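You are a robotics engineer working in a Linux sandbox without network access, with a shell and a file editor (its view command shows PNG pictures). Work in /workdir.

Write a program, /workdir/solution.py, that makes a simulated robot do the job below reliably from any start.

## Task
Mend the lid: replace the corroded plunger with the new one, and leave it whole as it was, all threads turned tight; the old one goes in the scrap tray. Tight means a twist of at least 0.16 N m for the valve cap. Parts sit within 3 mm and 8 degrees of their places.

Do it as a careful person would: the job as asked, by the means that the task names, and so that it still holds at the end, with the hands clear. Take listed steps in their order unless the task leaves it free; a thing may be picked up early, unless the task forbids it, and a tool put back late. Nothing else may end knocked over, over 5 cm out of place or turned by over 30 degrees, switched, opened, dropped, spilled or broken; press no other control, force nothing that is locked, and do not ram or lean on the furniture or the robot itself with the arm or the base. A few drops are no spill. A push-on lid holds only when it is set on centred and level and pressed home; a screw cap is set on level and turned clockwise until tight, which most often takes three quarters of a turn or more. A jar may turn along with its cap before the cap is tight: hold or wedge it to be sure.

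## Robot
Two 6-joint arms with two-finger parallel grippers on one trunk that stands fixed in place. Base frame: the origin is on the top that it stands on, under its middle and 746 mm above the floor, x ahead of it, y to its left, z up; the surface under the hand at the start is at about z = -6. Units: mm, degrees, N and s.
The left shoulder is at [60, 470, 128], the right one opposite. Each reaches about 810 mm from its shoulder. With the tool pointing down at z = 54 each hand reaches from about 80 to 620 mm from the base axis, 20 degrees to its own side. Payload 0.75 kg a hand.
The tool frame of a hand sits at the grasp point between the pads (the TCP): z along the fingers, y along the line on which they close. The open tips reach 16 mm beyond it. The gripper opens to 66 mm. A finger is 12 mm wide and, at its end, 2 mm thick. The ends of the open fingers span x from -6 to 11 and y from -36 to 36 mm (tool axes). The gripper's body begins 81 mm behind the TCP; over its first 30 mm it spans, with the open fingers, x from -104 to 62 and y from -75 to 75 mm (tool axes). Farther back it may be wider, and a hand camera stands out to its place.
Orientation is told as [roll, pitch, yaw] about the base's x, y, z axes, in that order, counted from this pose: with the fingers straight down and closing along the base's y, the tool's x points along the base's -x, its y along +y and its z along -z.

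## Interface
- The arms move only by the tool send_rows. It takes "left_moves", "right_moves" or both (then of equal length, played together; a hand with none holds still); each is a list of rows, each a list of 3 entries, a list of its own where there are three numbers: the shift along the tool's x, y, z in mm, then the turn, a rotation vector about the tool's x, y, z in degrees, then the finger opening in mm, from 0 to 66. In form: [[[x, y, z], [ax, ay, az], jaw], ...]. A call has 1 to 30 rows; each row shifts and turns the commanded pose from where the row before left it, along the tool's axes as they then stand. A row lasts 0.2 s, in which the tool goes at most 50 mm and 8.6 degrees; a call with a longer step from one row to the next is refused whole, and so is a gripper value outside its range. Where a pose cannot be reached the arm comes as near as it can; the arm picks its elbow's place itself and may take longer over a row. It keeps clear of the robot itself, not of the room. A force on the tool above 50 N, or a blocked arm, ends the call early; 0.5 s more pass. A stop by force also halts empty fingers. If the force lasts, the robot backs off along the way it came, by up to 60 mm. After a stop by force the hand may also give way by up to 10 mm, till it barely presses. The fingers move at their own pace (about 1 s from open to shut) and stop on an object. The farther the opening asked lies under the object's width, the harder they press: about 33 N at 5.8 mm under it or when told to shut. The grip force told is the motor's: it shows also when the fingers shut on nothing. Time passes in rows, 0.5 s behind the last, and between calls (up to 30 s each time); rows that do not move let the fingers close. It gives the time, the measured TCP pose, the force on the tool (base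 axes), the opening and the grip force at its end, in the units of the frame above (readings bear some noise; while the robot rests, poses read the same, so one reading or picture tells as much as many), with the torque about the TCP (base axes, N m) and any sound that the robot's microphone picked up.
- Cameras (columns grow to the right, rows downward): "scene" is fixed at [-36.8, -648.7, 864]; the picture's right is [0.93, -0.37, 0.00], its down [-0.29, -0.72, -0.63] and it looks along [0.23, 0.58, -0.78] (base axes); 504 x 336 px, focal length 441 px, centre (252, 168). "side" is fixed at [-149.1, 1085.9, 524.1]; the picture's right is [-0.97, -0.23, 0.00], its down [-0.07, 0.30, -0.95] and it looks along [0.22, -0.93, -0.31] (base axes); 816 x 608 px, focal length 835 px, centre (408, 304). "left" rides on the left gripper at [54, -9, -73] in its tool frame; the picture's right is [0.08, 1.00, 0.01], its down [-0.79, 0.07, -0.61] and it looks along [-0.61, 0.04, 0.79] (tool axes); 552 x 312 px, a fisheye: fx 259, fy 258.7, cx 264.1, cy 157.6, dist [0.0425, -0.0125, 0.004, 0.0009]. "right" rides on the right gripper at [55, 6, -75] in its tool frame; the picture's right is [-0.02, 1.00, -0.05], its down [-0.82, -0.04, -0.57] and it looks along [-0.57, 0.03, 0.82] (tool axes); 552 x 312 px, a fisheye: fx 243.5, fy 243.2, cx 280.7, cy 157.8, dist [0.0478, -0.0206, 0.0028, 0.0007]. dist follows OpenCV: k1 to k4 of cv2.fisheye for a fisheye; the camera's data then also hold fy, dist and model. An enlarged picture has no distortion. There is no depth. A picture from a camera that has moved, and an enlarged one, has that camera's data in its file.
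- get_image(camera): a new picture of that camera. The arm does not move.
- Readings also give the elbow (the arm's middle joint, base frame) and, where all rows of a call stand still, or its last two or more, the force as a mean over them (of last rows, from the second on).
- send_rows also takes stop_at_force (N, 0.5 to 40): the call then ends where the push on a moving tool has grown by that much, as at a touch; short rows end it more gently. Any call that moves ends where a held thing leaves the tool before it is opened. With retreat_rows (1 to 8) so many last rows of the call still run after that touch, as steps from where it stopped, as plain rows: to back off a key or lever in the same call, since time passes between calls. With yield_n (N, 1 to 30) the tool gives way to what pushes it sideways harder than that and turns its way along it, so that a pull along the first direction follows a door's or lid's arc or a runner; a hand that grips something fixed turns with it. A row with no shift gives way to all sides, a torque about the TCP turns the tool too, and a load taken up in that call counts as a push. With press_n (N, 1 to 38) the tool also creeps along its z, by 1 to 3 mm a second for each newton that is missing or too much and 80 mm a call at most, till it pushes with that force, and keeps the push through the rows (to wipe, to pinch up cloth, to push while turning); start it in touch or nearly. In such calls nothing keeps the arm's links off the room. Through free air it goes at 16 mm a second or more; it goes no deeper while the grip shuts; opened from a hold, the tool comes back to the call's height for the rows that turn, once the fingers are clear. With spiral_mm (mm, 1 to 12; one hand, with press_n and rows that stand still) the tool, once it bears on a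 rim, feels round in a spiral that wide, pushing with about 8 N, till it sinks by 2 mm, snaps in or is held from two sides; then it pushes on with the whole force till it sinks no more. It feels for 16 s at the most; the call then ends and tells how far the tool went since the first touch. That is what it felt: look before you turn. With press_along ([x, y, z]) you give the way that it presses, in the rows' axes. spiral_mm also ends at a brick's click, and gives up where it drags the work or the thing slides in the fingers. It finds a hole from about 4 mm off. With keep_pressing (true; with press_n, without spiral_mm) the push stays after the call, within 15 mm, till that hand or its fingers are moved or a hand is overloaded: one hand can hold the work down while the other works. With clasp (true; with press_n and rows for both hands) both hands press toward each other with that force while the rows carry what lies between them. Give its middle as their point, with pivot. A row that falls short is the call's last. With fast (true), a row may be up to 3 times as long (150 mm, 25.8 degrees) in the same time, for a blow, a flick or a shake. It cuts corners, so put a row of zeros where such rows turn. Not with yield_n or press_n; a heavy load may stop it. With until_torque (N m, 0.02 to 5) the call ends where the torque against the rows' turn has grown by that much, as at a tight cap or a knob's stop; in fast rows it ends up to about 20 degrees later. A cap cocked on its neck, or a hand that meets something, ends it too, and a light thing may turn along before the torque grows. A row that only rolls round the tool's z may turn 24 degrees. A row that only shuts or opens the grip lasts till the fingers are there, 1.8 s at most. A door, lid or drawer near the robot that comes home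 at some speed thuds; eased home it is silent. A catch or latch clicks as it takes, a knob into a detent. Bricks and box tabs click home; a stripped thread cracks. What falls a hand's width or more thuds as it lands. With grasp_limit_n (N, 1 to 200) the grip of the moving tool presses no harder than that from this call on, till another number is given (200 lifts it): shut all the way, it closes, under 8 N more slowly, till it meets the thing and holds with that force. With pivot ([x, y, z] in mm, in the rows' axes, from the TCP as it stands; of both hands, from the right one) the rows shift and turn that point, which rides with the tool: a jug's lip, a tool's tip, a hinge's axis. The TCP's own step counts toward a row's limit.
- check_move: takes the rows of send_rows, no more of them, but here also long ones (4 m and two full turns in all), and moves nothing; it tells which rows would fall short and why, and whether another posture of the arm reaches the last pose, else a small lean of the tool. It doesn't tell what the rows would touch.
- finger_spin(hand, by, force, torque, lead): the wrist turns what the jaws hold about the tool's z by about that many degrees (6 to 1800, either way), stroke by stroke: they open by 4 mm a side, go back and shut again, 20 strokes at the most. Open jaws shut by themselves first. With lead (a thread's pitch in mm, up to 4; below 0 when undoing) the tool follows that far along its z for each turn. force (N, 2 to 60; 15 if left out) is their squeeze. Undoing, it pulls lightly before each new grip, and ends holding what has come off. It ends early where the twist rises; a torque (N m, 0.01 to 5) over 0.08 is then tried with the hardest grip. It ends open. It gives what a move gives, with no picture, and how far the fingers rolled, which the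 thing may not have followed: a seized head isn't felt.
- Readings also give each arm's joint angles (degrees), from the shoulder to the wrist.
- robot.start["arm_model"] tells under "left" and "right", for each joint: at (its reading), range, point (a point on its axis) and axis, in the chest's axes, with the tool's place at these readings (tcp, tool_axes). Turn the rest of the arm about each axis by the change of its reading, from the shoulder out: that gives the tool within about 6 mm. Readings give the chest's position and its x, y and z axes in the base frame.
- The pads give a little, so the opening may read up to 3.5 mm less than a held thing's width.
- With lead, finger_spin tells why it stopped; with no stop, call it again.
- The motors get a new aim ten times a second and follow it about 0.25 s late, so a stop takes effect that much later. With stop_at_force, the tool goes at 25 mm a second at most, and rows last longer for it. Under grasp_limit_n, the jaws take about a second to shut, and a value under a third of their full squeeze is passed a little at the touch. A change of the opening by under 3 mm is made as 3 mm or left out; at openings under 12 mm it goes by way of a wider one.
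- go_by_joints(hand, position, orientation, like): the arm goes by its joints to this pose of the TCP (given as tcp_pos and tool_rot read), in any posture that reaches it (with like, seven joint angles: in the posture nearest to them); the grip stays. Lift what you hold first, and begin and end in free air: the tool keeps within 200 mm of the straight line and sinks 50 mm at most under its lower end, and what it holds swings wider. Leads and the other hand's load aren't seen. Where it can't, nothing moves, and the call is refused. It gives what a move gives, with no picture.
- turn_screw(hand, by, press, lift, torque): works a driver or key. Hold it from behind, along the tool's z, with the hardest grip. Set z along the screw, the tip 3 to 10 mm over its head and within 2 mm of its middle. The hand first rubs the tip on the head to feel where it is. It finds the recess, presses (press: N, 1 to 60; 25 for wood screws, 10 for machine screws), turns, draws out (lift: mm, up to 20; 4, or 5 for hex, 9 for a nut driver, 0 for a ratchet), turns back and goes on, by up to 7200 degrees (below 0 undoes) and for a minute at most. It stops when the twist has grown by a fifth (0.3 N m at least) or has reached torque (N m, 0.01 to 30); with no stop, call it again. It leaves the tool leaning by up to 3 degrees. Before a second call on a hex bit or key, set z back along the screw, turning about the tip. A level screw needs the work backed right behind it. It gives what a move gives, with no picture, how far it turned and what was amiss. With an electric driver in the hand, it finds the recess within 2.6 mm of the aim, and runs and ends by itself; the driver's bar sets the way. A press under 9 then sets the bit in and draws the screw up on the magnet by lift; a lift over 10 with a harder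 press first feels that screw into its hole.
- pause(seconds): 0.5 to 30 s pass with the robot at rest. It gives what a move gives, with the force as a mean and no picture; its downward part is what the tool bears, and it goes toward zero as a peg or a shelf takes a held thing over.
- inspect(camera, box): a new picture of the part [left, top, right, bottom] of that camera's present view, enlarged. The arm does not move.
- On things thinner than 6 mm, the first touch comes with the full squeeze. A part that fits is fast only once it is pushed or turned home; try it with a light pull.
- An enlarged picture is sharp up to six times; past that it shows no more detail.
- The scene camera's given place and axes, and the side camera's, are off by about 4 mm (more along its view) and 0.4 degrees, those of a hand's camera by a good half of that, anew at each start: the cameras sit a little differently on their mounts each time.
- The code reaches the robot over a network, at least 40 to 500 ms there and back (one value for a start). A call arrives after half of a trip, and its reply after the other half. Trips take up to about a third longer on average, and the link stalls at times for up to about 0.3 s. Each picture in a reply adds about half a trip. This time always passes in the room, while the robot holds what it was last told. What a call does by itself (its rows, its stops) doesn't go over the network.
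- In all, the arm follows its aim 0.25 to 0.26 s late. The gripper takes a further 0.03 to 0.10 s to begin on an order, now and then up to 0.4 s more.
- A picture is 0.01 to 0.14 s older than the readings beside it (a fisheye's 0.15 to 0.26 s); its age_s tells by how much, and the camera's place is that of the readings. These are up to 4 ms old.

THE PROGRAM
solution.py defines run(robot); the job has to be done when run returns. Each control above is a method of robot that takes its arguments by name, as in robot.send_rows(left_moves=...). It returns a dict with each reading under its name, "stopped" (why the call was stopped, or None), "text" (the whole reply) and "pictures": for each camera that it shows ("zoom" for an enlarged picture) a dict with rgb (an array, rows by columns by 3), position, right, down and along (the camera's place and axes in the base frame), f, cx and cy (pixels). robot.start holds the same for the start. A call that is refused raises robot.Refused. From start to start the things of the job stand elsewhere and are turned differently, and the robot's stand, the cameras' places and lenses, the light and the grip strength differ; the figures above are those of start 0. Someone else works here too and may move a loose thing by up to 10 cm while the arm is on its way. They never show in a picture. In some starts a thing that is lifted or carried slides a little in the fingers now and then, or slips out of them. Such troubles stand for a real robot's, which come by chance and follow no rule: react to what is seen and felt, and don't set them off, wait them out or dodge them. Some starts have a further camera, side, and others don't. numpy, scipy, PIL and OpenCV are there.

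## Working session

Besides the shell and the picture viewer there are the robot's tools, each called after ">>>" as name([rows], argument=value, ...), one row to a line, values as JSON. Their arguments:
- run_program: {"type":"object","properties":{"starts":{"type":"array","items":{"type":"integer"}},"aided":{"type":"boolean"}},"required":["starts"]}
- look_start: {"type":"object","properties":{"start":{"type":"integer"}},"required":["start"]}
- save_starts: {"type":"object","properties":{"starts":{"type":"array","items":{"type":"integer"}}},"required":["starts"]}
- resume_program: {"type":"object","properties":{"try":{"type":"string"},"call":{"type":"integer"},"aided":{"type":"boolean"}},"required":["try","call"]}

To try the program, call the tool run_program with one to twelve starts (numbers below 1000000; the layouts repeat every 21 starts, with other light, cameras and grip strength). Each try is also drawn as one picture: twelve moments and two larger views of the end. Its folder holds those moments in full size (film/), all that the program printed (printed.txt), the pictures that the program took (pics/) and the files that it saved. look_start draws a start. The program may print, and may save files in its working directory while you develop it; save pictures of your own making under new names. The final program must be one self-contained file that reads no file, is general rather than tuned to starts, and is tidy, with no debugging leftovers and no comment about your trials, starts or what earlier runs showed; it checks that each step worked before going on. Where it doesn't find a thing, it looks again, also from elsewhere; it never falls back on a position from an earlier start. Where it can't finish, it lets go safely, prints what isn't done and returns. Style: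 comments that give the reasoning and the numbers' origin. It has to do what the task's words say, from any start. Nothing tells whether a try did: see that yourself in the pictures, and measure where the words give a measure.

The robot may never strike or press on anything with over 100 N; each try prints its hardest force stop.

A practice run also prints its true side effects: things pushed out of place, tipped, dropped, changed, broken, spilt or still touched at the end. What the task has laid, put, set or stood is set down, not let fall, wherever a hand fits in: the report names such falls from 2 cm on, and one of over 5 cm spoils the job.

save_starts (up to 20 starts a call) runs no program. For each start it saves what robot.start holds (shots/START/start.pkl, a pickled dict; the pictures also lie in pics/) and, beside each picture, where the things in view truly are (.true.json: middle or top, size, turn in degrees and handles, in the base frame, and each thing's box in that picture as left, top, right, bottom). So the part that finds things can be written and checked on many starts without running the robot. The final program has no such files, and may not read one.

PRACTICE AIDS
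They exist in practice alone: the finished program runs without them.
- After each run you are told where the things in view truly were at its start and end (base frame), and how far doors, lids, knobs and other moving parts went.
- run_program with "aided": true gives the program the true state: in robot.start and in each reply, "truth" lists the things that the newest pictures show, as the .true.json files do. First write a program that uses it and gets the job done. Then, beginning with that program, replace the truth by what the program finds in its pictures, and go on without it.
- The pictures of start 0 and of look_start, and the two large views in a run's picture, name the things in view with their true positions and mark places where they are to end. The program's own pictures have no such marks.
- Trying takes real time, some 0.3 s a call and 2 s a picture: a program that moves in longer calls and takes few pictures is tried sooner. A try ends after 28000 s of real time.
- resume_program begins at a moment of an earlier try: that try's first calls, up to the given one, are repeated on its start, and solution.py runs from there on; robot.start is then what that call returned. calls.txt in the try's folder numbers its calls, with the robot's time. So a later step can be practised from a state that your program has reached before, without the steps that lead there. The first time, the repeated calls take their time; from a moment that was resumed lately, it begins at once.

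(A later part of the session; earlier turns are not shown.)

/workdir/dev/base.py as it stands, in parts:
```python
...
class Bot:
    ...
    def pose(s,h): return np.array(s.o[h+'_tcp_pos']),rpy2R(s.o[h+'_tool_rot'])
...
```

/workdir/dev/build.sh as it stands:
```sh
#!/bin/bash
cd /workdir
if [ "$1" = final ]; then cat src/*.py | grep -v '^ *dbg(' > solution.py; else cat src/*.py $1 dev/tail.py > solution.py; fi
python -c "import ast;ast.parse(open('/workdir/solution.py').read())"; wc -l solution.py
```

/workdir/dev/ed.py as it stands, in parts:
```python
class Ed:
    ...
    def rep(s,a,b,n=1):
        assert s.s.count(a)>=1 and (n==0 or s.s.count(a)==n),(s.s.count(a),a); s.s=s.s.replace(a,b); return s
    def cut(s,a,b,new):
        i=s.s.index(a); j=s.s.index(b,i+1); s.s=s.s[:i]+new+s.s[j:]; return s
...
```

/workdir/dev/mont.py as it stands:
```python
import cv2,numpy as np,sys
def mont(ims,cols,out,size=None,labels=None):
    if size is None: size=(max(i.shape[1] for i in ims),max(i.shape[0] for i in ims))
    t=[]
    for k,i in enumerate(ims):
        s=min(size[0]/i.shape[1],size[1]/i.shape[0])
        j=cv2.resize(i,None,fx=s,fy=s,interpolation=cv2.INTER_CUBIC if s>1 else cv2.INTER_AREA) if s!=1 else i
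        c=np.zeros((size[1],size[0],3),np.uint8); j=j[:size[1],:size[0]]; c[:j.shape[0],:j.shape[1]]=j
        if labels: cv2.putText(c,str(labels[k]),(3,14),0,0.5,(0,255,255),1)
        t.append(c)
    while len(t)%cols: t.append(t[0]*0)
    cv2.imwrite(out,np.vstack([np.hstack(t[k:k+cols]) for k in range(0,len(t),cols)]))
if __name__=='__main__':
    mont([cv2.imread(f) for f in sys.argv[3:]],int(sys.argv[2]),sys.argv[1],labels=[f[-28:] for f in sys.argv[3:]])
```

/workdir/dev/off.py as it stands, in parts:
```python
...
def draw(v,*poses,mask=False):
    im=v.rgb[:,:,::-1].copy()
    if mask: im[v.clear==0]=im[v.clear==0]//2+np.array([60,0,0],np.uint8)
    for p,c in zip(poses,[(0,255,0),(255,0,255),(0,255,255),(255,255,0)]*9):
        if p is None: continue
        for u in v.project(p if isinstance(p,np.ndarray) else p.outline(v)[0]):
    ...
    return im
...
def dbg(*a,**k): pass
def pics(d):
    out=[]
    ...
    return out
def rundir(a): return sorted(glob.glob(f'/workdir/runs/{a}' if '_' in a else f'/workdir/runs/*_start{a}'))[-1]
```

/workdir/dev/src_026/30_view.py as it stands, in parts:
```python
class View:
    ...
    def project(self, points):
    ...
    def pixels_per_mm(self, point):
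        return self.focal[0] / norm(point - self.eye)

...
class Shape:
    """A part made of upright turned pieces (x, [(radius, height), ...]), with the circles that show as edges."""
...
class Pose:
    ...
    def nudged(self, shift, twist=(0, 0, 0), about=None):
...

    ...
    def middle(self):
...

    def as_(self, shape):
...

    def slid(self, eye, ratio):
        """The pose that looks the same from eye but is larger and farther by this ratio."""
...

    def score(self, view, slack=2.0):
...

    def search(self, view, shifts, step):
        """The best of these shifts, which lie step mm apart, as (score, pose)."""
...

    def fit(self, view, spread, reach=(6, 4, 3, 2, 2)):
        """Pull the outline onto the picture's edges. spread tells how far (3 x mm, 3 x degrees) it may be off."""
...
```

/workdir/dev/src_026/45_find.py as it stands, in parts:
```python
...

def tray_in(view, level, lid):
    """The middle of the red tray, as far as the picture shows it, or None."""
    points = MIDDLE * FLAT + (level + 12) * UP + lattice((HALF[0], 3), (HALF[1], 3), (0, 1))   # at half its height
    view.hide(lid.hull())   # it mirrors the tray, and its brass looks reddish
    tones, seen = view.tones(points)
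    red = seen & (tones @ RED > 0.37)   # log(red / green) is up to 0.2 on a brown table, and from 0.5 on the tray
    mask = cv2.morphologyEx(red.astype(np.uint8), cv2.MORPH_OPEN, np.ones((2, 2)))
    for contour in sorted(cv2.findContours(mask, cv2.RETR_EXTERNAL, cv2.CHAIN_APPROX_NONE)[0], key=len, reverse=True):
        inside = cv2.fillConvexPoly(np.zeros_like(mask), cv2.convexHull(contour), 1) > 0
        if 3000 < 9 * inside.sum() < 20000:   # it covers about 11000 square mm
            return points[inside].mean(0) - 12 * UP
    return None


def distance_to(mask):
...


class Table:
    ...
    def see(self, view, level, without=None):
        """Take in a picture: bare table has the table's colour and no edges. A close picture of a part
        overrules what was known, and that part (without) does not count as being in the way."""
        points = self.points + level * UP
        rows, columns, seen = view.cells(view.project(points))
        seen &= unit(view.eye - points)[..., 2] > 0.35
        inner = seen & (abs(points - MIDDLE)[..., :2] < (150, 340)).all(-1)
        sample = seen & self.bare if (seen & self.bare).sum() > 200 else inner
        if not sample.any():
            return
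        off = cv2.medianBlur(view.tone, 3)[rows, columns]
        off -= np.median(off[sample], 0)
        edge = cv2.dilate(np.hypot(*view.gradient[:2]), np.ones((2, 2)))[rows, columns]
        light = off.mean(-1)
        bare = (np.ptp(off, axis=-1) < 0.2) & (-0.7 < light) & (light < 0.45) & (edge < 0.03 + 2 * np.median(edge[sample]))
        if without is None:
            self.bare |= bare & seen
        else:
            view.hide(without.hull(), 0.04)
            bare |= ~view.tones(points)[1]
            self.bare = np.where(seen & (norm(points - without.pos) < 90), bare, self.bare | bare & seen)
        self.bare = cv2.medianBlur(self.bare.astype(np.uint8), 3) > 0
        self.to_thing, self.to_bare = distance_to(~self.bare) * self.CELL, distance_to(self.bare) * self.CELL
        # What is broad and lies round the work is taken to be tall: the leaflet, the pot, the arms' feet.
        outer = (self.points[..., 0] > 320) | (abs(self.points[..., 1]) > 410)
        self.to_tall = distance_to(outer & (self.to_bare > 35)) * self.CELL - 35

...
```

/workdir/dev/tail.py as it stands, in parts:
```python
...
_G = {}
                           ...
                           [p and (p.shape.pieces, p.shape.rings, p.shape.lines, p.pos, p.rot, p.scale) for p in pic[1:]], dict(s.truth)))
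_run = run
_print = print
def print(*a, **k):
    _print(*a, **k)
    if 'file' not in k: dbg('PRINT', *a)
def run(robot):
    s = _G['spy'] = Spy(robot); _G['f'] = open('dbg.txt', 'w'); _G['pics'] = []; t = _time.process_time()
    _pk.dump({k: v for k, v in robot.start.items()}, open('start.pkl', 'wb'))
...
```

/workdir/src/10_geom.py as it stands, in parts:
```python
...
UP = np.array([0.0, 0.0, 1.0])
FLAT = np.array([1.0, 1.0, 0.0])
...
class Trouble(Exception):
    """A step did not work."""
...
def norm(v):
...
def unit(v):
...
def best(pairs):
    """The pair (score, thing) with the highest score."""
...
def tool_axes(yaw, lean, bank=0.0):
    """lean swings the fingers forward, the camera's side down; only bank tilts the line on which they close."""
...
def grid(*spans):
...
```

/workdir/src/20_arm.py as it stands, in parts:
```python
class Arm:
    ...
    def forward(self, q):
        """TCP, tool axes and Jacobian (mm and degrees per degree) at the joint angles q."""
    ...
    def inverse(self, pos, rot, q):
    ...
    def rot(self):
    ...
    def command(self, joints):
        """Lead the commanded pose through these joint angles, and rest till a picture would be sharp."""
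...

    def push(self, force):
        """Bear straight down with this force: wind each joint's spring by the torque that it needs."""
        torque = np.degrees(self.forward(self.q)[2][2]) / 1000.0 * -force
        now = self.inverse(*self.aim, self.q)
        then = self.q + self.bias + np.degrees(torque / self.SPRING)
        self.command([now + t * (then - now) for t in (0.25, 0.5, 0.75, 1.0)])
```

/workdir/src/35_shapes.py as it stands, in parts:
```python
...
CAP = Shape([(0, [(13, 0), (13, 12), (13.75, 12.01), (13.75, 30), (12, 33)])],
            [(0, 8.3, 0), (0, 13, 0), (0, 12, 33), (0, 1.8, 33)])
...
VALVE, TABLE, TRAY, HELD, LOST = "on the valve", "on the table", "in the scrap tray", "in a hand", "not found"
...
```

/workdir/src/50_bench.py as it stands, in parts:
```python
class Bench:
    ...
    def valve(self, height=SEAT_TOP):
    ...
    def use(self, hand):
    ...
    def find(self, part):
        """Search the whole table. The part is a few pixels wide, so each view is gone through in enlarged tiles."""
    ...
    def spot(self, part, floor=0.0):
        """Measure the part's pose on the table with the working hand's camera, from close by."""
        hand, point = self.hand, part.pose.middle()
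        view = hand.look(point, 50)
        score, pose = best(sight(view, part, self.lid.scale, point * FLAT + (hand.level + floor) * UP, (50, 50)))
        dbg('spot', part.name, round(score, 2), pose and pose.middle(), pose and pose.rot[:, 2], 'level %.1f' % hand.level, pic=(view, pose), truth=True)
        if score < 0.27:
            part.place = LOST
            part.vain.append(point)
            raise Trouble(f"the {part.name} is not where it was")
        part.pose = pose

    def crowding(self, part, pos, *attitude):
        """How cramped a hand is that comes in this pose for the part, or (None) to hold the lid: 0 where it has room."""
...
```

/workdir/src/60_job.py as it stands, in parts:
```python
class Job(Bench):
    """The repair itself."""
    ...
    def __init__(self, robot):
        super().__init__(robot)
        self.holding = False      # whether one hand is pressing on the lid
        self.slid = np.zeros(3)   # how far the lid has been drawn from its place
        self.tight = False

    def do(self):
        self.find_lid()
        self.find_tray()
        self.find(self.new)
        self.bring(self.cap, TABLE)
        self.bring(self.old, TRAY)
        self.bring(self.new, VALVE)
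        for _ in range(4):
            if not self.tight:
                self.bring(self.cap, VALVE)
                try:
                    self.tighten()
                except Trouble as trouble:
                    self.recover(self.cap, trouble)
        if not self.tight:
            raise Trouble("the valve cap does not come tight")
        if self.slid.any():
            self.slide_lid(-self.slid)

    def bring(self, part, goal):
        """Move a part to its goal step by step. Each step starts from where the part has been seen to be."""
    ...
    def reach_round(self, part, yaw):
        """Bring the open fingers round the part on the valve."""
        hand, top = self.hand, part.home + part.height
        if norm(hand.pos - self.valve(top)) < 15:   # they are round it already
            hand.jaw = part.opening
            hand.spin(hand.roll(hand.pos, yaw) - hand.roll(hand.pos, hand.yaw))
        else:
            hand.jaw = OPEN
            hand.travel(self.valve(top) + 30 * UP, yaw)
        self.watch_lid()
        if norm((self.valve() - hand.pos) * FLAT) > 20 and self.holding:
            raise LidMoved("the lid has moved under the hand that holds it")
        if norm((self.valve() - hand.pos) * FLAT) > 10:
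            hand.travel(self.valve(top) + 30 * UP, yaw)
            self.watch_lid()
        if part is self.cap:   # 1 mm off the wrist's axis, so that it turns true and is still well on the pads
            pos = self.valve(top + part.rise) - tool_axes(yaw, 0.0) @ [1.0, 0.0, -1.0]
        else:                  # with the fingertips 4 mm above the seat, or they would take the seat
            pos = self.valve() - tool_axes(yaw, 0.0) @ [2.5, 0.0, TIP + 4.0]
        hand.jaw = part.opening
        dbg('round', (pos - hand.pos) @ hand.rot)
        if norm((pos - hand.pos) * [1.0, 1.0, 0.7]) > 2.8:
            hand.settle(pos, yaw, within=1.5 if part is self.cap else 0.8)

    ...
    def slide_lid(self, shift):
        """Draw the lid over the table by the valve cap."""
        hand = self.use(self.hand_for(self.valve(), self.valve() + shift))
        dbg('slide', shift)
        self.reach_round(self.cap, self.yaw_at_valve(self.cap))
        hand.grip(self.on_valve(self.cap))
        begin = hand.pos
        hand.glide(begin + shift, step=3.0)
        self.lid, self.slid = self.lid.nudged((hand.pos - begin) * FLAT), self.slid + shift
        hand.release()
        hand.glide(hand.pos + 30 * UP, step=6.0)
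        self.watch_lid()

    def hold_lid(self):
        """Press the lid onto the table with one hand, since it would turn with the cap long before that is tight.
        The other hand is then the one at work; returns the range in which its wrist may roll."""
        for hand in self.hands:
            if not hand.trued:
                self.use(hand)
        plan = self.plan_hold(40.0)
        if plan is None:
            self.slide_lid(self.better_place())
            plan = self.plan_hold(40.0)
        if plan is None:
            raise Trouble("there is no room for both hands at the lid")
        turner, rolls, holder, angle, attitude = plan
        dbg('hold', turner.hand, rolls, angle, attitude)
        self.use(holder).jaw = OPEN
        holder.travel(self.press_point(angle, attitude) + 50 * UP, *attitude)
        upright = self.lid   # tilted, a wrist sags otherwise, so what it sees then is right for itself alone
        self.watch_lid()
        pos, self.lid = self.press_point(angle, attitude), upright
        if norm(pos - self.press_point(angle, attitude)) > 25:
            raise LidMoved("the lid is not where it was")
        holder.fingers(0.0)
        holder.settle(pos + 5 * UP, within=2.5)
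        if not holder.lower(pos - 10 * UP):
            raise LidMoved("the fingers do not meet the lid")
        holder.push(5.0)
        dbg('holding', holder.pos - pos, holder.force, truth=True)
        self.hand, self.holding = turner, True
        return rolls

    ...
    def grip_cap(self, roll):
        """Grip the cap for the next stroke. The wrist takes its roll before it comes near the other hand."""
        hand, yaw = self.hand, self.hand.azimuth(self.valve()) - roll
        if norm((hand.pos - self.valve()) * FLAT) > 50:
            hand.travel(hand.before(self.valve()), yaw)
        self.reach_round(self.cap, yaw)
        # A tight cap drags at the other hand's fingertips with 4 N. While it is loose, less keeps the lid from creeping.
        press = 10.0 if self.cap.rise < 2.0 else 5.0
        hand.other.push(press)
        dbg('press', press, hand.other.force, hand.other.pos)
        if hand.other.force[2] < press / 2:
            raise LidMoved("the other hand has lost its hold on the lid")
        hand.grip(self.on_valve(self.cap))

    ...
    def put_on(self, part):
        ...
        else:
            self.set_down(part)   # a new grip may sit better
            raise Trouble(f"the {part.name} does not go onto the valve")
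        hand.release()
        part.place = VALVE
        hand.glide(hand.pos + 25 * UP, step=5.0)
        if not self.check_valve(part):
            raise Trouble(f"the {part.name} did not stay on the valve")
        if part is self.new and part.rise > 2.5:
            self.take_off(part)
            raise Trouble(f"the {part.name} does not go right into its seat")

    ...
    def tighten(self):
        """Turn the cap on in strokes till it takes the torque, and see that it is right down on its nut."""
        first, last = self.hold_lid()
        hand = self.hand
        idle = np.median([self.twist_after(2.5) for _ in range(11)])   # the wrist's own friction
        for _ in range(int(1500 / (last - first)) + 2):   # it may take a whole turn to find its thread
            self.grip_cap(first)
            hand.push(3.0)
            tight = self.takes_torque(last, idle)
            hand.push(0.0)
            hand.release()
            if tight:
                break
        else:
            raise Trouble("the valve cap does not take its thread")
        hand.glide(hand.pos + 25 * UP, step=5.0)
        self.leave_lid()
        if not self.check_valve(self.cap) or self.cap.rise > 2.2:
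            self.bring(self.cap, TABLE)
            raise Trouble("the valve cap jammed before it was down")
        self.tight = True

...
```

View /workdir/dev/a.png

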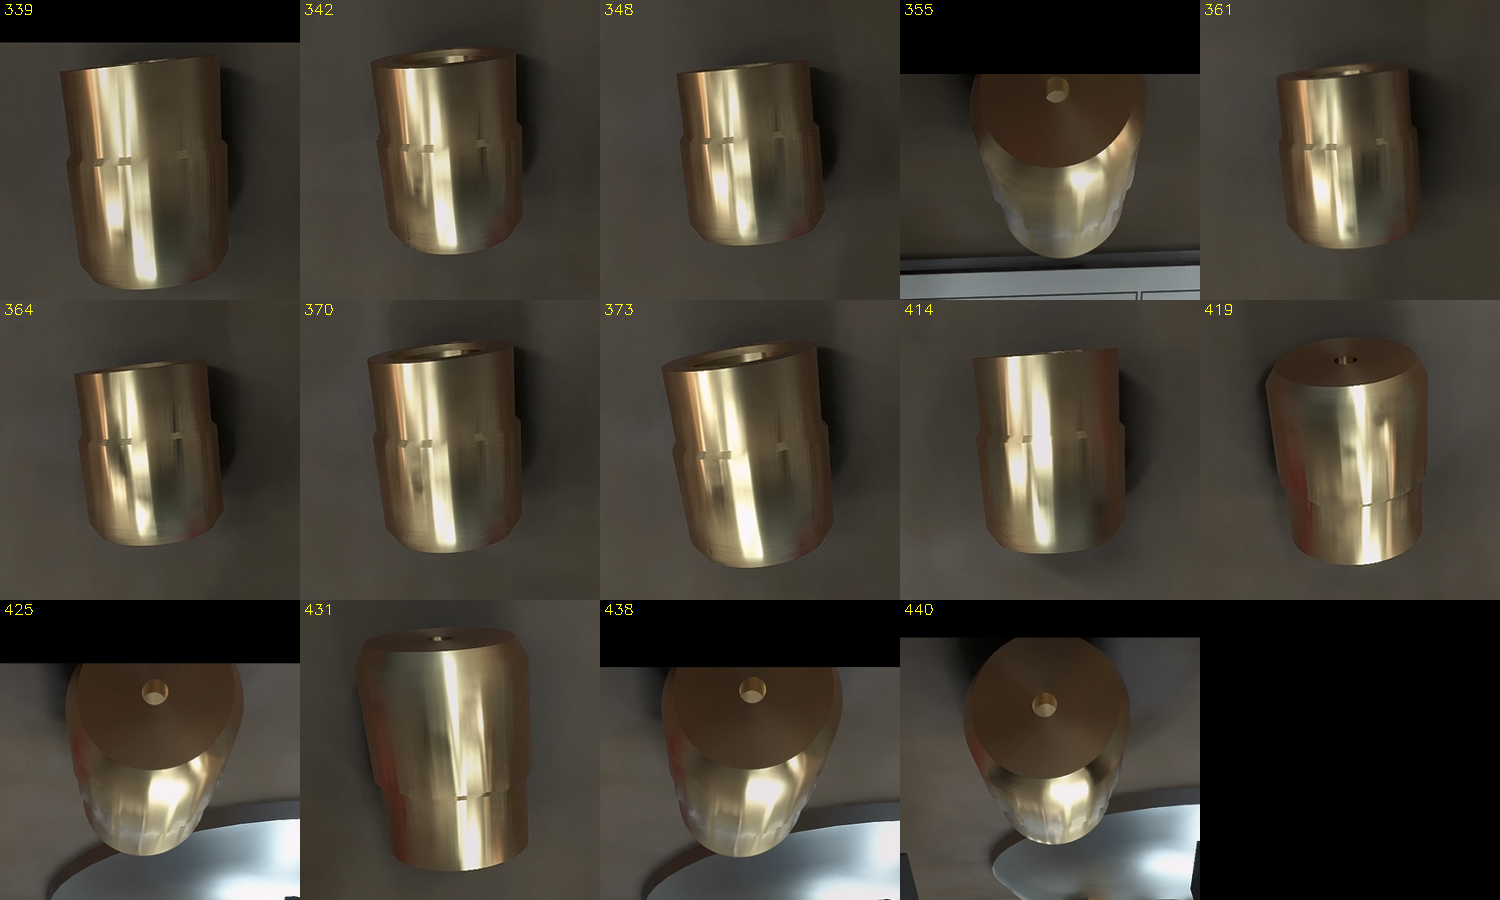

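```bash
cd /workdir && cat > dev/k4.py <<'E'
exec(open('/workdir/dev/off.py').read())
I=[];Lb=[]
profs={'old':[(13, 0), (13, 12), (13.75, 12.01), (13.75, 30), (12, 33)],'s13':[(12.7, 0), (12.7, 12), (13.75, 13), (13.75, 30), (12, 33)],'s14':[(12.7, 0), (12.7, 12.5), (13.75, 13.5), (13.75, 30.5), (11.8, 33)]}
for d in ['027_start3']:
  for n,tag,v,P,T in pics(rundir(d)):
    if tag=='spot' and P[0] and P[0].shape.pieces[0][1].max()>30 and T['valve cap']['tilt']>45:
        p=P[0]; out=[]
        if p.rot[0,2]>0: p=p.nudged(0,[0,0,180],p.middle())
        fine=max(1.0, 0.4 * v.pixels_per_mm(p.pos))
        for k,pr in profs.items():
          sh=Shape([(0,pr)],CAP.rings)
          for f in (0,180):
            q=p.as_(sh).nudged(0,[0,0,f],p.middle())
            q=q.search(v,grid((4,.7),(4,.7),(6,1.5)),.5)[1].fit(v,[3,3,3,3,3,10],fine*np.array([3,2,1.5,1]))
            out.append('%s %.2f %.2f z%4.1f'%(k if not f else 'flip',q.score(v,1.6*fine),q.score(v,.8*fine),q.middle()[2]))
            if not f and k=='old':
                c=v.project(q.middle()).astype(int); h=int(28*v.pixels_per_mm(q.pos))
                im=cv2.copyMakeBorder(draw(v,q),h,h,h,h,0)[c[1]:c[1]+2*h,c[0]:c[0]+2*h]; I.append(im); Lb.append(str(n))
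        print(n,round(fine,1),' | '.join(out))
mont(I,5,'/workdir/dev/a.png',size=(300,300),labels=Lb)
E
python dev/k4.py
```

```text
339 2.1 old 0.44 0.34 z 3.2 | flip 0.61 0.51 z 6.8 | s13 0.89 0.68 z 6.9 | flip 0.77 0.58 z 6.0 | s14 0.62 0.56 z 8.8 | flip 0.78 0.58 z 5.9
342 2.1 old 0.63 0.38 z 4.1 | flip 0.64 0.38 z 2.4 | s13 0.87 0.64 z 6.6 | flip 0.63 0.41 z 2.8 | s14 0.87 0.62 z 6.6 | flip 0.63 0.40 z 2.8
348 2.1 old 0.91 0.72 z 8.1 | flip 0.80 0.61 z 6.9 | s13 0.87 0.67 z 8.3 | flip 0.76 0.51 z 6.9 | s14 0.86 0.67 z 8.4 | flip 0.77 0.53 z 6.9
355 1.7 old 0.40 0.25 z 8.2 | flip 0.46 0.36 z 5.7 | s13 0.40 0.24 z 8.3 | flip 0.46 0.36 z 5.7 | s14 0.41 0.24 z 8.6 | flip 0.47 0.38 z 5.7
361 2.2 old 0.73 0.45 z 8.0 | flip 0.67 0.41 z 3.5 | s13 0.74 0.46 z 7.7 | flip 0.64 0.41 z 2.5 | s14 0.72 0.45 z 7.5 | flip 0.67 0.41 z 5.1
364 2.1 old 0.90 0.71 z 8.4 | flip 0.73 0.50 z 6.7 | s13 0.88 0.67 z 8.5 | flip 0.75 0.50 z 6.7 | s14 0.87 0.67 z 8.4 | flip 0.75 0.50 z 6.2
370 2.1 old 0.68 0.47 z 5.0 | flip 0.62 0.38 z 1.4 | s13 0.66 0.42 z 4.6 | flip 0.62 0.41 z 1.8 | s14 0.66 0.43 z 4.7 | flip 0.62 0.39 z 1.8
373 2.1 old 0.85 0.67 z 6.4 | flip 0.70 0.53 z 4.7 | s13 0.85 0.63 z 6.5 | flip 0.58 0.44 z 0.2 | s14 0.83 0.60 z 6.5 | flip 0.61 0.44 z 0.1
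414 2.1 old 0.90 0.70 z 7.7 | flip 0.79 0.61 z 6.5 | s13 0.85 0.60 z 8.0 | flip 0.72 0.48 z 4.9 | s14 0.84 0.57 z 8.0 | flip 0.80 0.63 z 6.0
419 1.9 old 0.92 0.77 z 7.1 | flip 0.45 0.30 z 8.6 | s13 0.92 0.78 z 7.2 | flip 0.46 0.33 z 8.9 | s14 0.92 0.77 z 7.2 | flip 0.46 0.32 z 8.8
425 1.8 old 0.89 0.70 z11.8 | flip 0.50 0.39 z 7.7 | s13 0.91 0.74 z12.1 | flip 0.50 0.40 z 7.7 | s14 0.90 0.73 z12.2 | flip 0.52 0.41 z 7.8
431 2.0 old 0.92 0.78 z 7.1 | flip 0.52 0.37 z 8.4 | s13 0.89 0.75 z 7.2 | flip 0.51 0.35 z 8.7 | s14 0.89 0.75 z 7.2 | flip 0.50 0.36 z 8.4
438 1.7 old 0.89 0.67 z12.4 | flip 0.47 0.37 z 8.0 | s13 0.88 0.68 z12.5 | flip 0.49 0.37 z 8.5 | s14 0.88 0.67 z12.4 | flip 0.50 0.37 z 8.6
440 1.9 old 0.92 0.75 z12.2 | flip 0.50 0.42 z 8.4 | s13 0.91 0.75 z12.2 | flip 0.50 0.41 z 8.5 | s14 0.91 0.74 z12.2 | flip 0.51 0.42 z 8.5
```

View /workdir/dev/a.png

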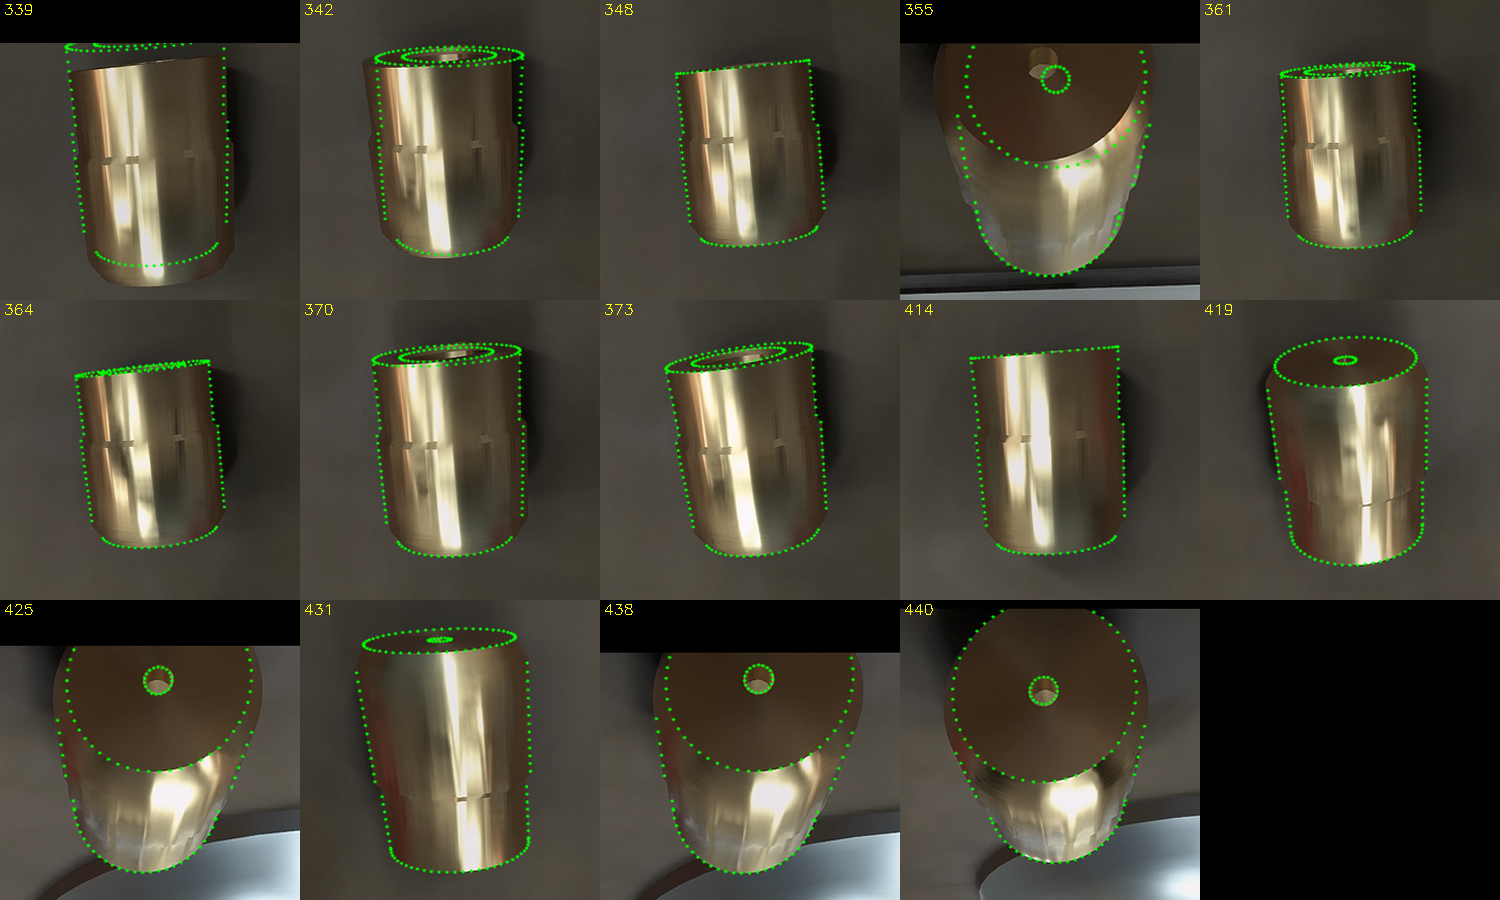

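```bash
cd /workdir && cp -r src dev/src_028 && python - <<'E'
exec(open('/workdir/dev/ed.py').read())
with Ed('45_find.py') as e:
    e.rep('''def tray_in(view, level, lid):''','''def either_way(view, pose):
    """A fallen part fitted finely, as it is and end for end, since its two ends look much alike."""
    middle, fine, fitted = pose.middle(), max(1.0, 0.4 * view.pixels_per_mm(pose.pos)), []
    shifts = grid((3, 0.6), (3, 0.6), (15, 2.5)) @ [*view.axes.T[:2], unit(middle - view.eye)]
    for flip, yaw in product((0, 180), (0, -5, 5)):
        tried = pose.nudged(0, flip * pose.rot[:, 0], middle).nudged(0, yaw * UP, middle)
        tried = tried.search(view, shifts, 0.5)[1].fit(view, [3, 3, 3, 2, 2, 10], fine * np.array([3, 2, 1.5, 1]))
        fitted.append((tried.score(view, 1.2 * fine), tried))
    return best(fitted)[1]


def tray_in(view, level, lid):''')
    e.rep('''        self.to_thing, self.to_bare = distance_to(~self.bare) * self.CELL, distance_to(self.bare) * self.CELL
''','''        patches = cv2.connectedComponents(self.bare.astype(np.uint8))[1]
        table = self.bare & np.isin(patches, patches[self.points[..., 0] < 230])   # islands far out are grey drawings
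        self.to_thing, self.to_bare = distance_to(~table) * self.CELL, distance_to(table) * self.CELL
''')
with Ed('50_bench.py') as e:
    e.rep('''            raise Trouble(f"the {part.name} is not where it was")
        part.pose = pose
''','''            raise Trouble(f"the {part.name} is not where it was")
        part.pose = pose if pose.rot[2, 2] > 0.7 else either_way(view, pose)
        dbg('fine', part.pose.middle(), part.pose.rot[:, 2], part.pose.score(view, 3), pic=(view, part.pose), quiet=part.pose is pose)
''')
with Ed('20_arm.py') as e:
    e.cut('    def push(self, force):', None, '''    def push(self, force):
        """Bear straight down harder by this force: wind each joint's spring by the torque that it needs."""
        torque = np.degrees(self.forward(self.q)[2][2]) / 1000.0 * -force
        now = self.inverse(*self.aim, self.q)
        self.command([now + share * np.degrees(torque / self.SPRING) for share in (0.25, 0.5, 0.75, 1.0)])


''') if False else None
E
cat dev/ed.py; python - <<'E'
exec(open('/workdir/dev/ed.py').read())
with Ed('20_arm.py') as e:
    e.rep('''"""Bear straight down with this force: wind''','''"""Bear straight down harder by this force: wind''')
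    e.rep('''        then = self.q + self.bias + np.degrees(torque / self.SPRING)
        self.command([now + t * (then - now) for t in (0.25, 0.5, 0.75, 1.0)])
''','''        self.command([now + share * np.degrees(torque / self.SPRING) for share in (0.25, 0.5, 0.75, 1.0)])
''')
with Ed('60_job.py') as e:
    e.rep("holder.push(5.0)","holder.push(5.0 - holder.force[2])")
    e.rep("hand.other.push(press)","hand.other.push(press - hand.other.force[2])")
    e.rep("hand.push(0.0)","hand.push(-3.0)")
E
cat > dev/k5.py <<'E'
exec(open('/workdir/dev/off.py').read())
for d in sys.argv[1:]:
  for n,tag,v,P,T in pics(rundir(d)):
    if tag=='spot' and P[0] and P[0].rot[2,2]<.7:
        t=time.time(); q=either_way(v,P[0]); print(d,n,P[0].middle().round(),P[0].rot[:,2],'->',q.middle().round(),q.rot[:,2],round(q.score(v,3),2),round(time.time()-t,1))
E
python dev/k5.py 027_start3 019_start1 019_start8; grep -h holding runs/02[78]*/dbg.txt | cut -c1-70
```

```text
class Ed:
    def __init__(s,f): s.f='/workdir/src/'+f; s.s=open(s.f).read()
    def rep(s,a,b,n=1):
        assert s.s.count(a)>=1 and (n==0 or s.s.count(a)==n),(s.s.count(a),a); s.s=s.s.replace(a,b); return s
    def cut(s,a,b,new):
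        i=s.s.index(a); j=s.s.index(b,i+1); s.s=s.s[:i]+new+s.s[j:]; return s
    def __enter__(s): return s
    def __exit__(s,t,*a):
        if t is None: open(s.f,'w').write(s.s)
027_start3 339 [ 292. -101.    6.] [-0.95 -0.3   0.  ] -> [ 292. -101.    7.] [-0.94 -0.33  0.05] 0.9 0.2
027_start3 342 [ 293. -101.    7.] [ 0.97  0.25 -0.  ] -> [ 292. -101.    6.] [-0.94 -0.33  0.04] 0.84 0.2
027_start3 348 [292. -99.   8.] [-0.95 -0.31  0.  ] -> [292. -99.   8.] [-0.94 -0.32  0.07] 0.9 0.2
027_start3 355 [298. -91.   6.] [ 0.97  0.25 -0.  ] -> [288. -93.  12.] [-0.95 -0.31  0.03] 0.87 0.2
027_start3 361 [293. -99.   8.] [ 0.97  0.24 -0.  ] -> [292. -99.   9.] [-0.95 -0.32  0.04] 0.83 0.2
027_start3 364 [ 292. -100.    6.] [-0.96 -0.28  0.  ] -> [292. -99.   8.] [-0.95 -0.32  0.05] 0.88 0.2
027_start3 370 [ 292. -102.    7.] [-0.97 -0.25  0.  ] -> [ 292. -101.    6.] [-0.94 -0.33  0.04] 0.84 0.2
027_start3 373 [ 291. -101.    6.] [-0.96 -0.29 -0.  ] -> [ 292. -101.    6.] [-0.94 -0.32  0.05] 0.83 0.2
027_start3 414 [  68. -120.    7.] [-0.86 -0.51  0.  ] -> [  68. -120.    8.] [-0.86 -0.5   0.06] 0.89 0.2
027_start3 419 [  68. -122.    7.] [-0.87 -0.5   0.  ] -> [  68. -122.    7.] [-0.87 -0.5   0.04] 0.91 0.2
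027_start3 425 [  67. -109.    8.] [ 0.86  0.52 -0.  ] -> [  61. -114.   12.] [-0.87 -0.49  0.03] 0.93 0.2
027_start3 431 [  68. -122.    7.] [-0.86 -0.51  0.  ] -> [  68. -123.    7.] [-0.87 -0.5   0.04] 0.91 0.2
027_start3 438 [  68. -109.    9.] [-0.86 -0.51 -0.  ] -> [  61. -114.   12.] [-0.87 -0.49  0.03] 0.91 0.2
027_start3 440 [  65. -112.    8.] [-0.86 -0.51 -0.  ] -> [  61. -114.   12.] [-0.87 -0.49  0.03] 0.93 0.2
63 77s holding [ 0.3 -0.7  3.9] [ 0.   2.5 17.3]   T: L[125,-153,16] y
379 505s holding [-0.4 -0.5  4.1] [-2.6  7.5 15.8]   T: L[127,-153,16]
502 754s holding [ 0.5 -1.2  3.5] [-1.2  6.4 15.7]   T: L[131,-157,16]
585 875s holding [ 0.4 -1.6  3.3] [-2.1  6.2 11.7]   T: L[136,-157,16]
668 997s holding [-0.8  3.9 23.9] [0.  0.3 0.1] 
63 87s holding [ 0.6 -1.4  2.9] [-2.1  5.5 13.3]   T: L[146,-28,12] y-
554 806s holding [ 1.4 -1.5  2.4] [ 0.3  1.7 16.1]   T: L[147,-35,12] 
64 90s holding [-0.1 -4.1  5.9] [-0.3  2.8 14.8]   T: L[186,-23,20] y-
433 643s holding [ 0.9 -0.8  5.3] [-0.8  2.  15.6]   T: L[190,-31,20] 
78 120s holding [-0.5 -2.7  3.7] [ 1.7  1.5 13.2]   T: L[98,120,18] y-
339 521s holding [ 0.9 -2.8  3.4] [-1.2  2.1 13.4]   T: L[100,117,18] 
489 828s holding [-0.6  1.4  4.4] [-1.3 -5.9 16. ]   T: L[124,32,18] y
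64 84s holding [-0.4 -1.   3.5] [-2.4  4.8  6.8]   T: L[125,-153,16] y
411 549s holding [-1.4 -0.8  4.7] [ 0.2 -0.7  8.4]   T: L[130,-155,16]
53 81s holding [-0.9 -0.1  5.3] [-3.  -3.6  9.1]   T: L[164,89,16] y-1
334 529s holding [-0.4  1.7  6. ] [-2.5 -3.6  7.8]   T: L[163,87,16] y
57 87s holding [ 1.  -1.5  3.4] [-0.8 -1.5  5.8]   T: L[192,60,14] y-9
330 484s holding [-0.7 -0.5  3.1] [-1.1 -2.   6. ]   T: L[198,49,14] y
442 652s holding [-0.2 -0.5  2.8] [-2.1  2.1  5.9]   T: L[207,37,14] y
73 115s holding [ 0.7 -1.5  4.3] [0.9 0.8 5.3]   T: L[90,128,18] y-70 
441 652s holding [-0.8 -1.9  3.5] [-2.6 -0.9  4.6]   T: L[91,122,18] yTraceback (most recent call last):
  File "/workdir/dev/k5.py", line 3, in <module>
    for n,tag,v,P,T in pics(rundir(d)):
                       ~~~~^^^^^^^^^^^
  File "<string>", line 44, in pics
FileNotFoundError: [Errno 2] No such file or directory: '/workdir/runs/019_start1/pics.pkl'
```

```bash
cd /workdir && python - <<'E'
exec(open('/workdir/dev/ed.py').read())
with Ed('60_job.py') as e:
    e.rep('''        self.holding = False      # whether one hand is pressing on the lid
        self.slid = np.zeros(3)   # how far the lid has been drawn from its place
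''','''        self.holding = False   # whether one hand is pressing on the lid
''')
    e.rep('''        self.find(self.new)
        self.bring(self.cap, TABLE)
''','''        self.find(self.new)
        self.use(self.hands[0])
        home = self.lid.pos
        self.bring(self.cap, TABLE)
''')
    e.rep('''        if self.slid.any():
            self.slide_lid(-self.slid)
''','''        if norm((home - self.lid.pos) * FLAT) > 25:
            self.slide_lid((home - self.lid.pos) * FLAT)
''')
    e.rep('''        self.lid, self.slid = self.lid.nudged((hand.pos - begin) * FLAT), self.slid + shift
''','''        self.lid = self.lid.nudged((hand.pos - begin) * FLAT)
''')
    e.rep('''        if part is self.new and part.rise > 2.5:
''','''        if part is self.new and part.rise > 4.5:   # its play in the seat can look like a rise of 3
''')
    e.rep('''        if part is self.cap:   # 1 mm off the wrist's axis, so that it turns true and is still well on the pads
            pos = self.valve(top + part.rise) - tool_axes(yaw, 0.0) @ [1.0, 0.0, -1.0]
''','''        if part is self.cap:   # on the wrist's axis, or turning it would drag the lid about
            pos = self.valve(top + part.rise - 1.0)
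''')
E
python - <<'E'
s=open('/workdir/dev/tail.py').read()
s=s.replace("_run = run\n","""_run = run
_ph = Job.hold_lid
def _hl(self):
    try: return _ph(self)
    finally: _G.setdefault('maps', []).append((self.table.bare.copy(), self.table.to_tall.copy(), dict(_G['spy'].truth))); _pk.dump(_G['maps'], open('maps.pkl', 'wb'))
Job.hold_lid = _hl
""")
open('/workdir/dev/tail.py','w').write(s)
E
dev/build.sh
```

```text
1684 solution.py
```

>>> run_program(starts=[1,8,17,18,13,16,0,15], aided=true)

```text
start 1: the program ran to its end; ended at 1046 s after 669 calls; force stops 0; side effects: none; picture: runs/029_start1/film.png
truly, at the start (base frame, mm): aluminium cooker lid middle [200.0, 57.0, 10.0], turned -121.0 degrees; vent weight middle [217.0, 86.0, 24.0], turned -121.0 degrees; new plunger middle [126.0, -93.0, 4.0], turned -31.0 degrees; valve cap middle [182.0, 28.0, 30.0], turned -121.0 degrees; scrap top [58.0, -186.0, -5.0], turned -109.0 degrees; lid leaflet middle [415.0, 24.0, 129.0], turned -99.0 degrees; scrap tray middle [58.0, -186.0, 3.0], turned -109.0 degrees; lidless cooker pot middle [346.0, -471.0, 71.0], turned -99.0 degrees
truly, at the end (base frame, mm): aluminium cooker lid middle [208.0, 45.0, 10.0], turned -118.0 degrees; vent weight middle [224.0, 74.0, 24.0], turned -118.0 degrees; new plunger middle [192.0, 15.0, 28.0], turned -118.0 degrees; valve cap middle [193.0, 15.0, 30.0], turned 149.0 degrees; corroded plunger middle [60.0, -189.0, 8.0], turned -118.0 degrees; scrap top [58.0, -185.0, -5.0], turned -109.0 degrees; lidless cooker pot middle [346.0, -471.0, 71.0], turned -99.0 degrees; scrap tray middle [58.0, -185.0, 3.0], turned -109.0 degrees
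Trying again: the new plunger is not where it was
Done: the new plunger is in, the valve cap is tight, and the corroded plunger is in the scrap tray.

start 8: the program ran to its end; ended at 745 s after 601 calls; force stops 0; side effects: none; picture: runs/029_start8/film.png
truly, at the start (base frame, mm): aluminium cooker lid middle [257.0, -102.0, 15.0], turned -96.0 degrees; vent weight middle [261.0, -66.0, 31.0], turned -96.0 degrees; new plunger middle [8.0, -142.0, 9.0], turned -121.0 degrees; valve cap middle [253.0, -139.0, 39.0], turned 103.0 degrees; scrap top [185.0, -261.0, -1.0], turned -84.0 degrees; scrap tray middle [185.0, -261.0, 6.0], turned -84.0 degrees; lidless cooker pot middle [513.0, -392.0, 68.0], turned -102.0 degrees
truly, at the end (base frame, mm): aluminium cooker lid middle [261.0, -109.0, 15.0], turned -101.0 degrees; vent weight middle [267.0, -72.0, 31.0], turned -101.0 degrees; new plunger middle [254.0, -145.0, 36.0], turned 179.0 degrees; valve cap middle [254.0, -146.0, 38.0], turned 48.0 degrees; corroded plunger middle [192.0, -259.0, 13.0], turned -96.0 degrees; scrap top [185.0, -261.0, -1.0], turned -84.0 degrees; scrap tray middle [185.0, -261.0, 6.0], turned -84.0 degrees; lidless cooker pot middle [513.0, -392.0, 68.0], turned -102.0 degrees
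Trying again: the valve cap is not where it was
Trying again: the other hand has lost its hold on the lid
Done: the new plunger is in, the valve cap is tight, and the corroded plunger is in the scrap tray.

start 17: the program ran to its end; ended at 1736 s after 962 calls; force stops 0; side effects: none; picture: runs/029_start17/film.png
truly, at the start (base frame, mm): aluminium cooker lid middle [209.0, 17.0, 10.0], turned -38.0 degrees; vent weight middle [181.0, 38.0, 25.0], turned -38.0 degrees; new plunger middle [30.0, 105.0, 4.0], turned -35.0 degrees; valve cap middle [236.0, -5.0, 31.0], turned -38.0 degrees; scrap top [169.0, -190.0, -5.0], turned -73.0 degrees; lid leaflet middle [435.0, 173.0, 124.0], turned -74.0 degrees; scrap tray middle [169.0, -190.0, 3.0], turned -73.0 degrees; lidless cooker pot middle [525.0, -375.0, 73.0], turned -1.0 degrees
truly, at the end (base frame, mm): aluminium cooker lid middle [214.0, 24.0, 10.0], turned -40.0 degrees; vent weight middle [188.0, 47.0, 25.0], turned -40.0 degrees; new plunger middle [241.0, 2.0, 29.0], turned -6.0 degrees; valve cap middle [241.0, 2.0, 31.0], turned 17.0 degrees; corroded plunger middle [184.0, -198.0, 8.0], turned -39.0 degrees; scrap top [169.0, -190.0, -5.0], turned -73.0 degrees; scrap tray middle [169.0, -190.0, 3.0], turned -73.0 degrees; lidless cooker pot middle [525.0, -375.0, 73.0], turned -1.0 degrees; lid leaflet middle [435.0, 173.0, 124.0], turned -74.0 degrees
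Trying again: the lid is not where it was
Trying again: the other hand has lost its hold on the lid
Trying again: the lid is not where it was
Trying again: the other hand has lost its hold on the lid
Trying again: the lid is not where it was
Trying again: the lid is not where it was
Trying again: the other hand has lost its hold on the lid
Trying again: the lid is not where it was
Done: the new plunger is in, the valve cap is tight, and the corroded plunger is in the scrap tray.

start 18: the program ran to its end; ended at 1108 s after 611 calls; force stops 0; side effects: none; picture: runs/029_start18/film.png
truly, at the start (base frame, mm): aluminium cooker lid middle [145.0, 98.0, 12.0], turned -104.0 degrees; vent weight middle [153.0, 132.0, 27.0], turned -104.0 degrees; new plunger middle [18.0, 136.0, 5.0], turned 161.0 degrees; valve cap middle [136.0, 65.0, 33.0], turned 27.0 degrees; scrap top [91.0, -180.0, -4.0], turned -94.0 degrees; lid leaflet middle [366.0, 78.0, 121.0], turned -94.0 degrees; scrap tray middle [91.0, -180.0, 3.0], turned -94.0 degrees; lidless cooker pot middle [427.0, -386.0, 73.0], turned -106.0 degrees
truly, at the end (base frame, mm): aluminium cooker lid middle [148.0, 78.0, 12.0], turned -104.0 degrees; vent weight middle [156.0, 112.0, 27.0], turned -104.0 degrees; new plunger middle [18.0, 136.0, 5.0], turned 161.0 degrees; valve cap middle [139.0, 44.0, 38.0], turned -134.0 degrees; corroded plunger middle [139.0, 45.0, 31.0], turned -104.0 degrees; scrap top [91.0, -180.0, -4.0], turned -94.0 degrees; lidless cooker pot middle [427.0, -386.0, 73.0], turned -106.0 degrees; scrap tray middle [91.0, -180.0, 3.0], turned -94.0 degrees; lid leaflet middle [366.0, 78.0, 121.0], turned -94.0 degrees
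Trying again: the other hand has lost its hold on the lid
Trying again: the other hand has lost its hold on the lid
Trying again: the other hand has lost its hold on the lid
Trying again: the other hand has lost its hold on the lid
Trying again: the other hand has lost its hold on the lid
Trying again: the other hand has lost its hold on the lid
Trying again: the other hand has lost its hold on the lid
Not done: the other hand has lost its hold on the lid.
the valve cap is on the valve; the corroded plunger is on the valve; the new plunger is on the table; the cap has not been tightened.

start 13: the program ran to its end; ended at 1389 s after 815 calls; force stops 0; side effects: none; picture: runs/029_start13/film.png
truly, at the start (base frame, mm): aluminium cooker lid middle [179.0, 93.0, 11.0], turned -38.0 degrees; vent weight middle [151.0, 115.0, 27.0], turned -38.0 degrees; new plunger middle [85.0, 287.0, 5.0], turned 2.0 degrees; valve cap middle [208.0, 71.0, 33.0], turned -38.0 degrees; scrap top [166.0, -203.0, -5.0], turned -92.0 degrees; lid leaflet middle [457.0, 42.0, 119.0], turned -81.0 degrees; scrap tray middle [166.0, -203.0, 1.0], turned -92.0 degrees; lidless cooker pot middle [469.0, -308.0, 75.0], turned -104.0 degrees
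truly, at the end (base frame, mm): aluminium cooker lid middle [178.0, 75.0, 11.0], turned -50.0 degrees; vent weight middle [155.0, 103.0, 27.0], turned -50.0 degrees; new plunger middle [202.0, 47.0, 31.0], turned -138.0 degrees; valve cap middle [202.0, 48.0, 33.0], turned 134.0 degrees; corroded plunger middle [173.0, -202.0, 8.0], turned -42.0 degrees; scrap top [166.0, -203.0, -5.0], turned -92.0 degrees; lidless cooker pot middle [469.0, -308.0, 75.0], turned -104.0 degrees; scrap tray middle [166.0, -203.0, 1.0], turned -92.0 degrees
Trying again: the other hand has lost its hold on the lid
Trying again: the other hand has lost its hold on the lid
Trying again: the other hand has lost its hold on the lid
Trying again: the other hand has lost its hold on the lid
Done: the new plunger is in, the valve cap is tight, and the corroded plunger is in the scrap tray.

start 16: the program ran to its end; ended at 1062 s after 736 calls; force stops 0; side effects: none; picture: runs/029_start16/film.png
truly, at the start (base frame, mm): aluminium cooker lid middle [199.0, 105.0, 13.0], turned -121.0 degrees; vent weight middle [218.0, 136.0, 29.0], turned -121.0 degrees; new plunger middle [266.0, 307.0, 7.0], turned -99.0 degrees; valve cap middle [180.0, 73.0, 37.0], turned -127.0 degrees; scrap top [67.0, -126.0, -4.0], turned -102.0 degrees; lid leaflet middle [433.0, 138.0, 126.0], turned -100.0 degrees; scrap tray middle [67.0, -126.0, 3.0], turned -102.0 degrees; lidless cooker pot middle [349.0, -325.0, 66.0], turned -62.0 degrees
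truly, at the end (base frame, mm): aluminium cooker lid middle [206.0, 82.0, 13.0], turned -129.0 degrees; vent weight middle [229.0, 111.0, 29.0], turned -129.0 degrees; new plunger middle [183.0, 53.0, 33.0], turned 59.0 degrees; valve cap middle [183.0, 54.0, 39.0], turned -44.0 degrees; corroded plunger middle [70.0, -110.0, 10.0], turned -122.0 degrees; scrap top [67.0, -126.0, -4.0], turned -102.0 degrees; lidless cooker pot middle [349.0, -325.0, 66.0], turned -62.0 degrees; lid leaflet middle [433.0, 138.0, 126.0], turned -100.0 degrees; scrap tray middle [67.0, -126.0, 3.0], turned -102.0 degrees
Trying again: the other hand has lost its hold on the lid
Trying again: the other hand has lost its hold on the lid
Trying again: the other hand has lost its hold on the lid
Trying again: the other hand has lost its hold on the lid
Trying again: the other hand has lost its hold on the lid
Not done: the valve cap does not come tight.
the valve cap is on the valve; the corroded plunger is in the scrap tray; the new plunger is on the valve; the cap has not been tightened.

start 0: the program ran to its end; ended at 510 s after 302 calls; force stops 0; side effects: none; picture: runs/029_start0/film.png
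truly, at the start (base frame, mm): aluminium cooker lid middle [164.0, -56.0, 12.0], turned -86.0 degrees; vent weight middle [162.0, -23.0, 27.0], turned -86.0 degrees; new plunger middle [41.0, 125.0, 6.0], turned -52.0 degrees; valve cap middle [167.0, -90.0, 33.0], turned -86.0 degrees; scrap top [50.0, -191.0, -2.0], turned -105.0 degrees; lid leaflet middle [440.0, 33.0, 118.0], turned -95.0 degrees; lidless cooker pot middle [359.0, -479.0, 77.0], turned -134.0 degrees; scrap tray middle [50.0, -191.0, 5.0], turned -105.0 degrees
truly, at the end (base frame, mm): aluminium cooker lid middle [162.0, -62.0, 12.0], turned -86.0 degrees; vent weight middle [159.0, -29.0, 27.0], turned -86.0 degrees; new plunger middle [164.0, -97.0, 31.0], turned -173.0 degrees; valve cap middle [170.0, -180.0, 9.0], turned 106.0 degrees; corroded plunger middle [47.0, -197.0, 4.0], turned 180.0 degrees; scrap top [49.0, -205.0, -2.0], turned -105.0 degrees; lidless cooker pot middle [359.0, -479.0, 77.0], turned -134.0 degrees; scrap tray middle [49.0, -205.0, 5.0], turned -105.0 degrees
Trying again: the corroded plunger touches nothing where it should
Trying again: the left arm does not reach [ 165. -104.  102.]
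Not done: the left arm does not reach [ 165. -104.   94.].
the valve cap is on the table; the corroded plunger is in the scrap tray; the new plunger is in a hand; the cap has not been tightened.

start 15: the program ran to its end; ended at 706 s after 496 calls; force stops 0; side effects: none; picture: runs/029_start15/film.png
truly, at the start (base frame, mm): aluminium cooker lid middle [214.0, -45.0, 18.0], turned -93.0 degrees; vent weight middle [216.0, -6.0, 34.0], turned -93.0 degrees; new plunger middle [101.0, 172.0, 11.0], turned -45.0 degrees; valve cap middle [212.0, -83.0, 42.0], turned 104.0 degrees; scrap top [106.0, -254.0, 0.0], turned -90.0 degrees; lid leaflet middle [418.0, -84.0, 122.0], turned -105.0 degrees; lidless cooker pot middle [396.0, -526.0, 75.0], turned -59.0 degrees; scrap tray middle [106.0, -254.0, 7.0], turned -90.0 degrees
truly, at the end (base frame, mm): aluminium cooker lid middle [212.0, -48.0, 18.0], turned -98.0 degrees; vent weight middle [218.0, -10.0, 34.0], turned -98.0 degrees; new plunger middle [207.0, -86.0, 38.0], turned 105.0 degrees; valve cap middle [207.0, -86.0, 41.0], turned 165.0 degrees; corroded plunger middle [108.0, -261.0, 14.0], turned -92.0 degrees; scrap top [106.0, -252.0, 0.0], turned -90.0 degrees; lidless cooker pot middle [396.0, -526.0, 75.0], turned -59.0 degrees; scrap tray middle [106.0, -252.0, 7.0], turned -90.0 degrees; lid leaflet middle [418.0, -84.0, 122.0], turned -105.0 degrees
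Done: the new plunger is in, the valve cap is tight, and the corroded plunger is in the scrap tray.
```

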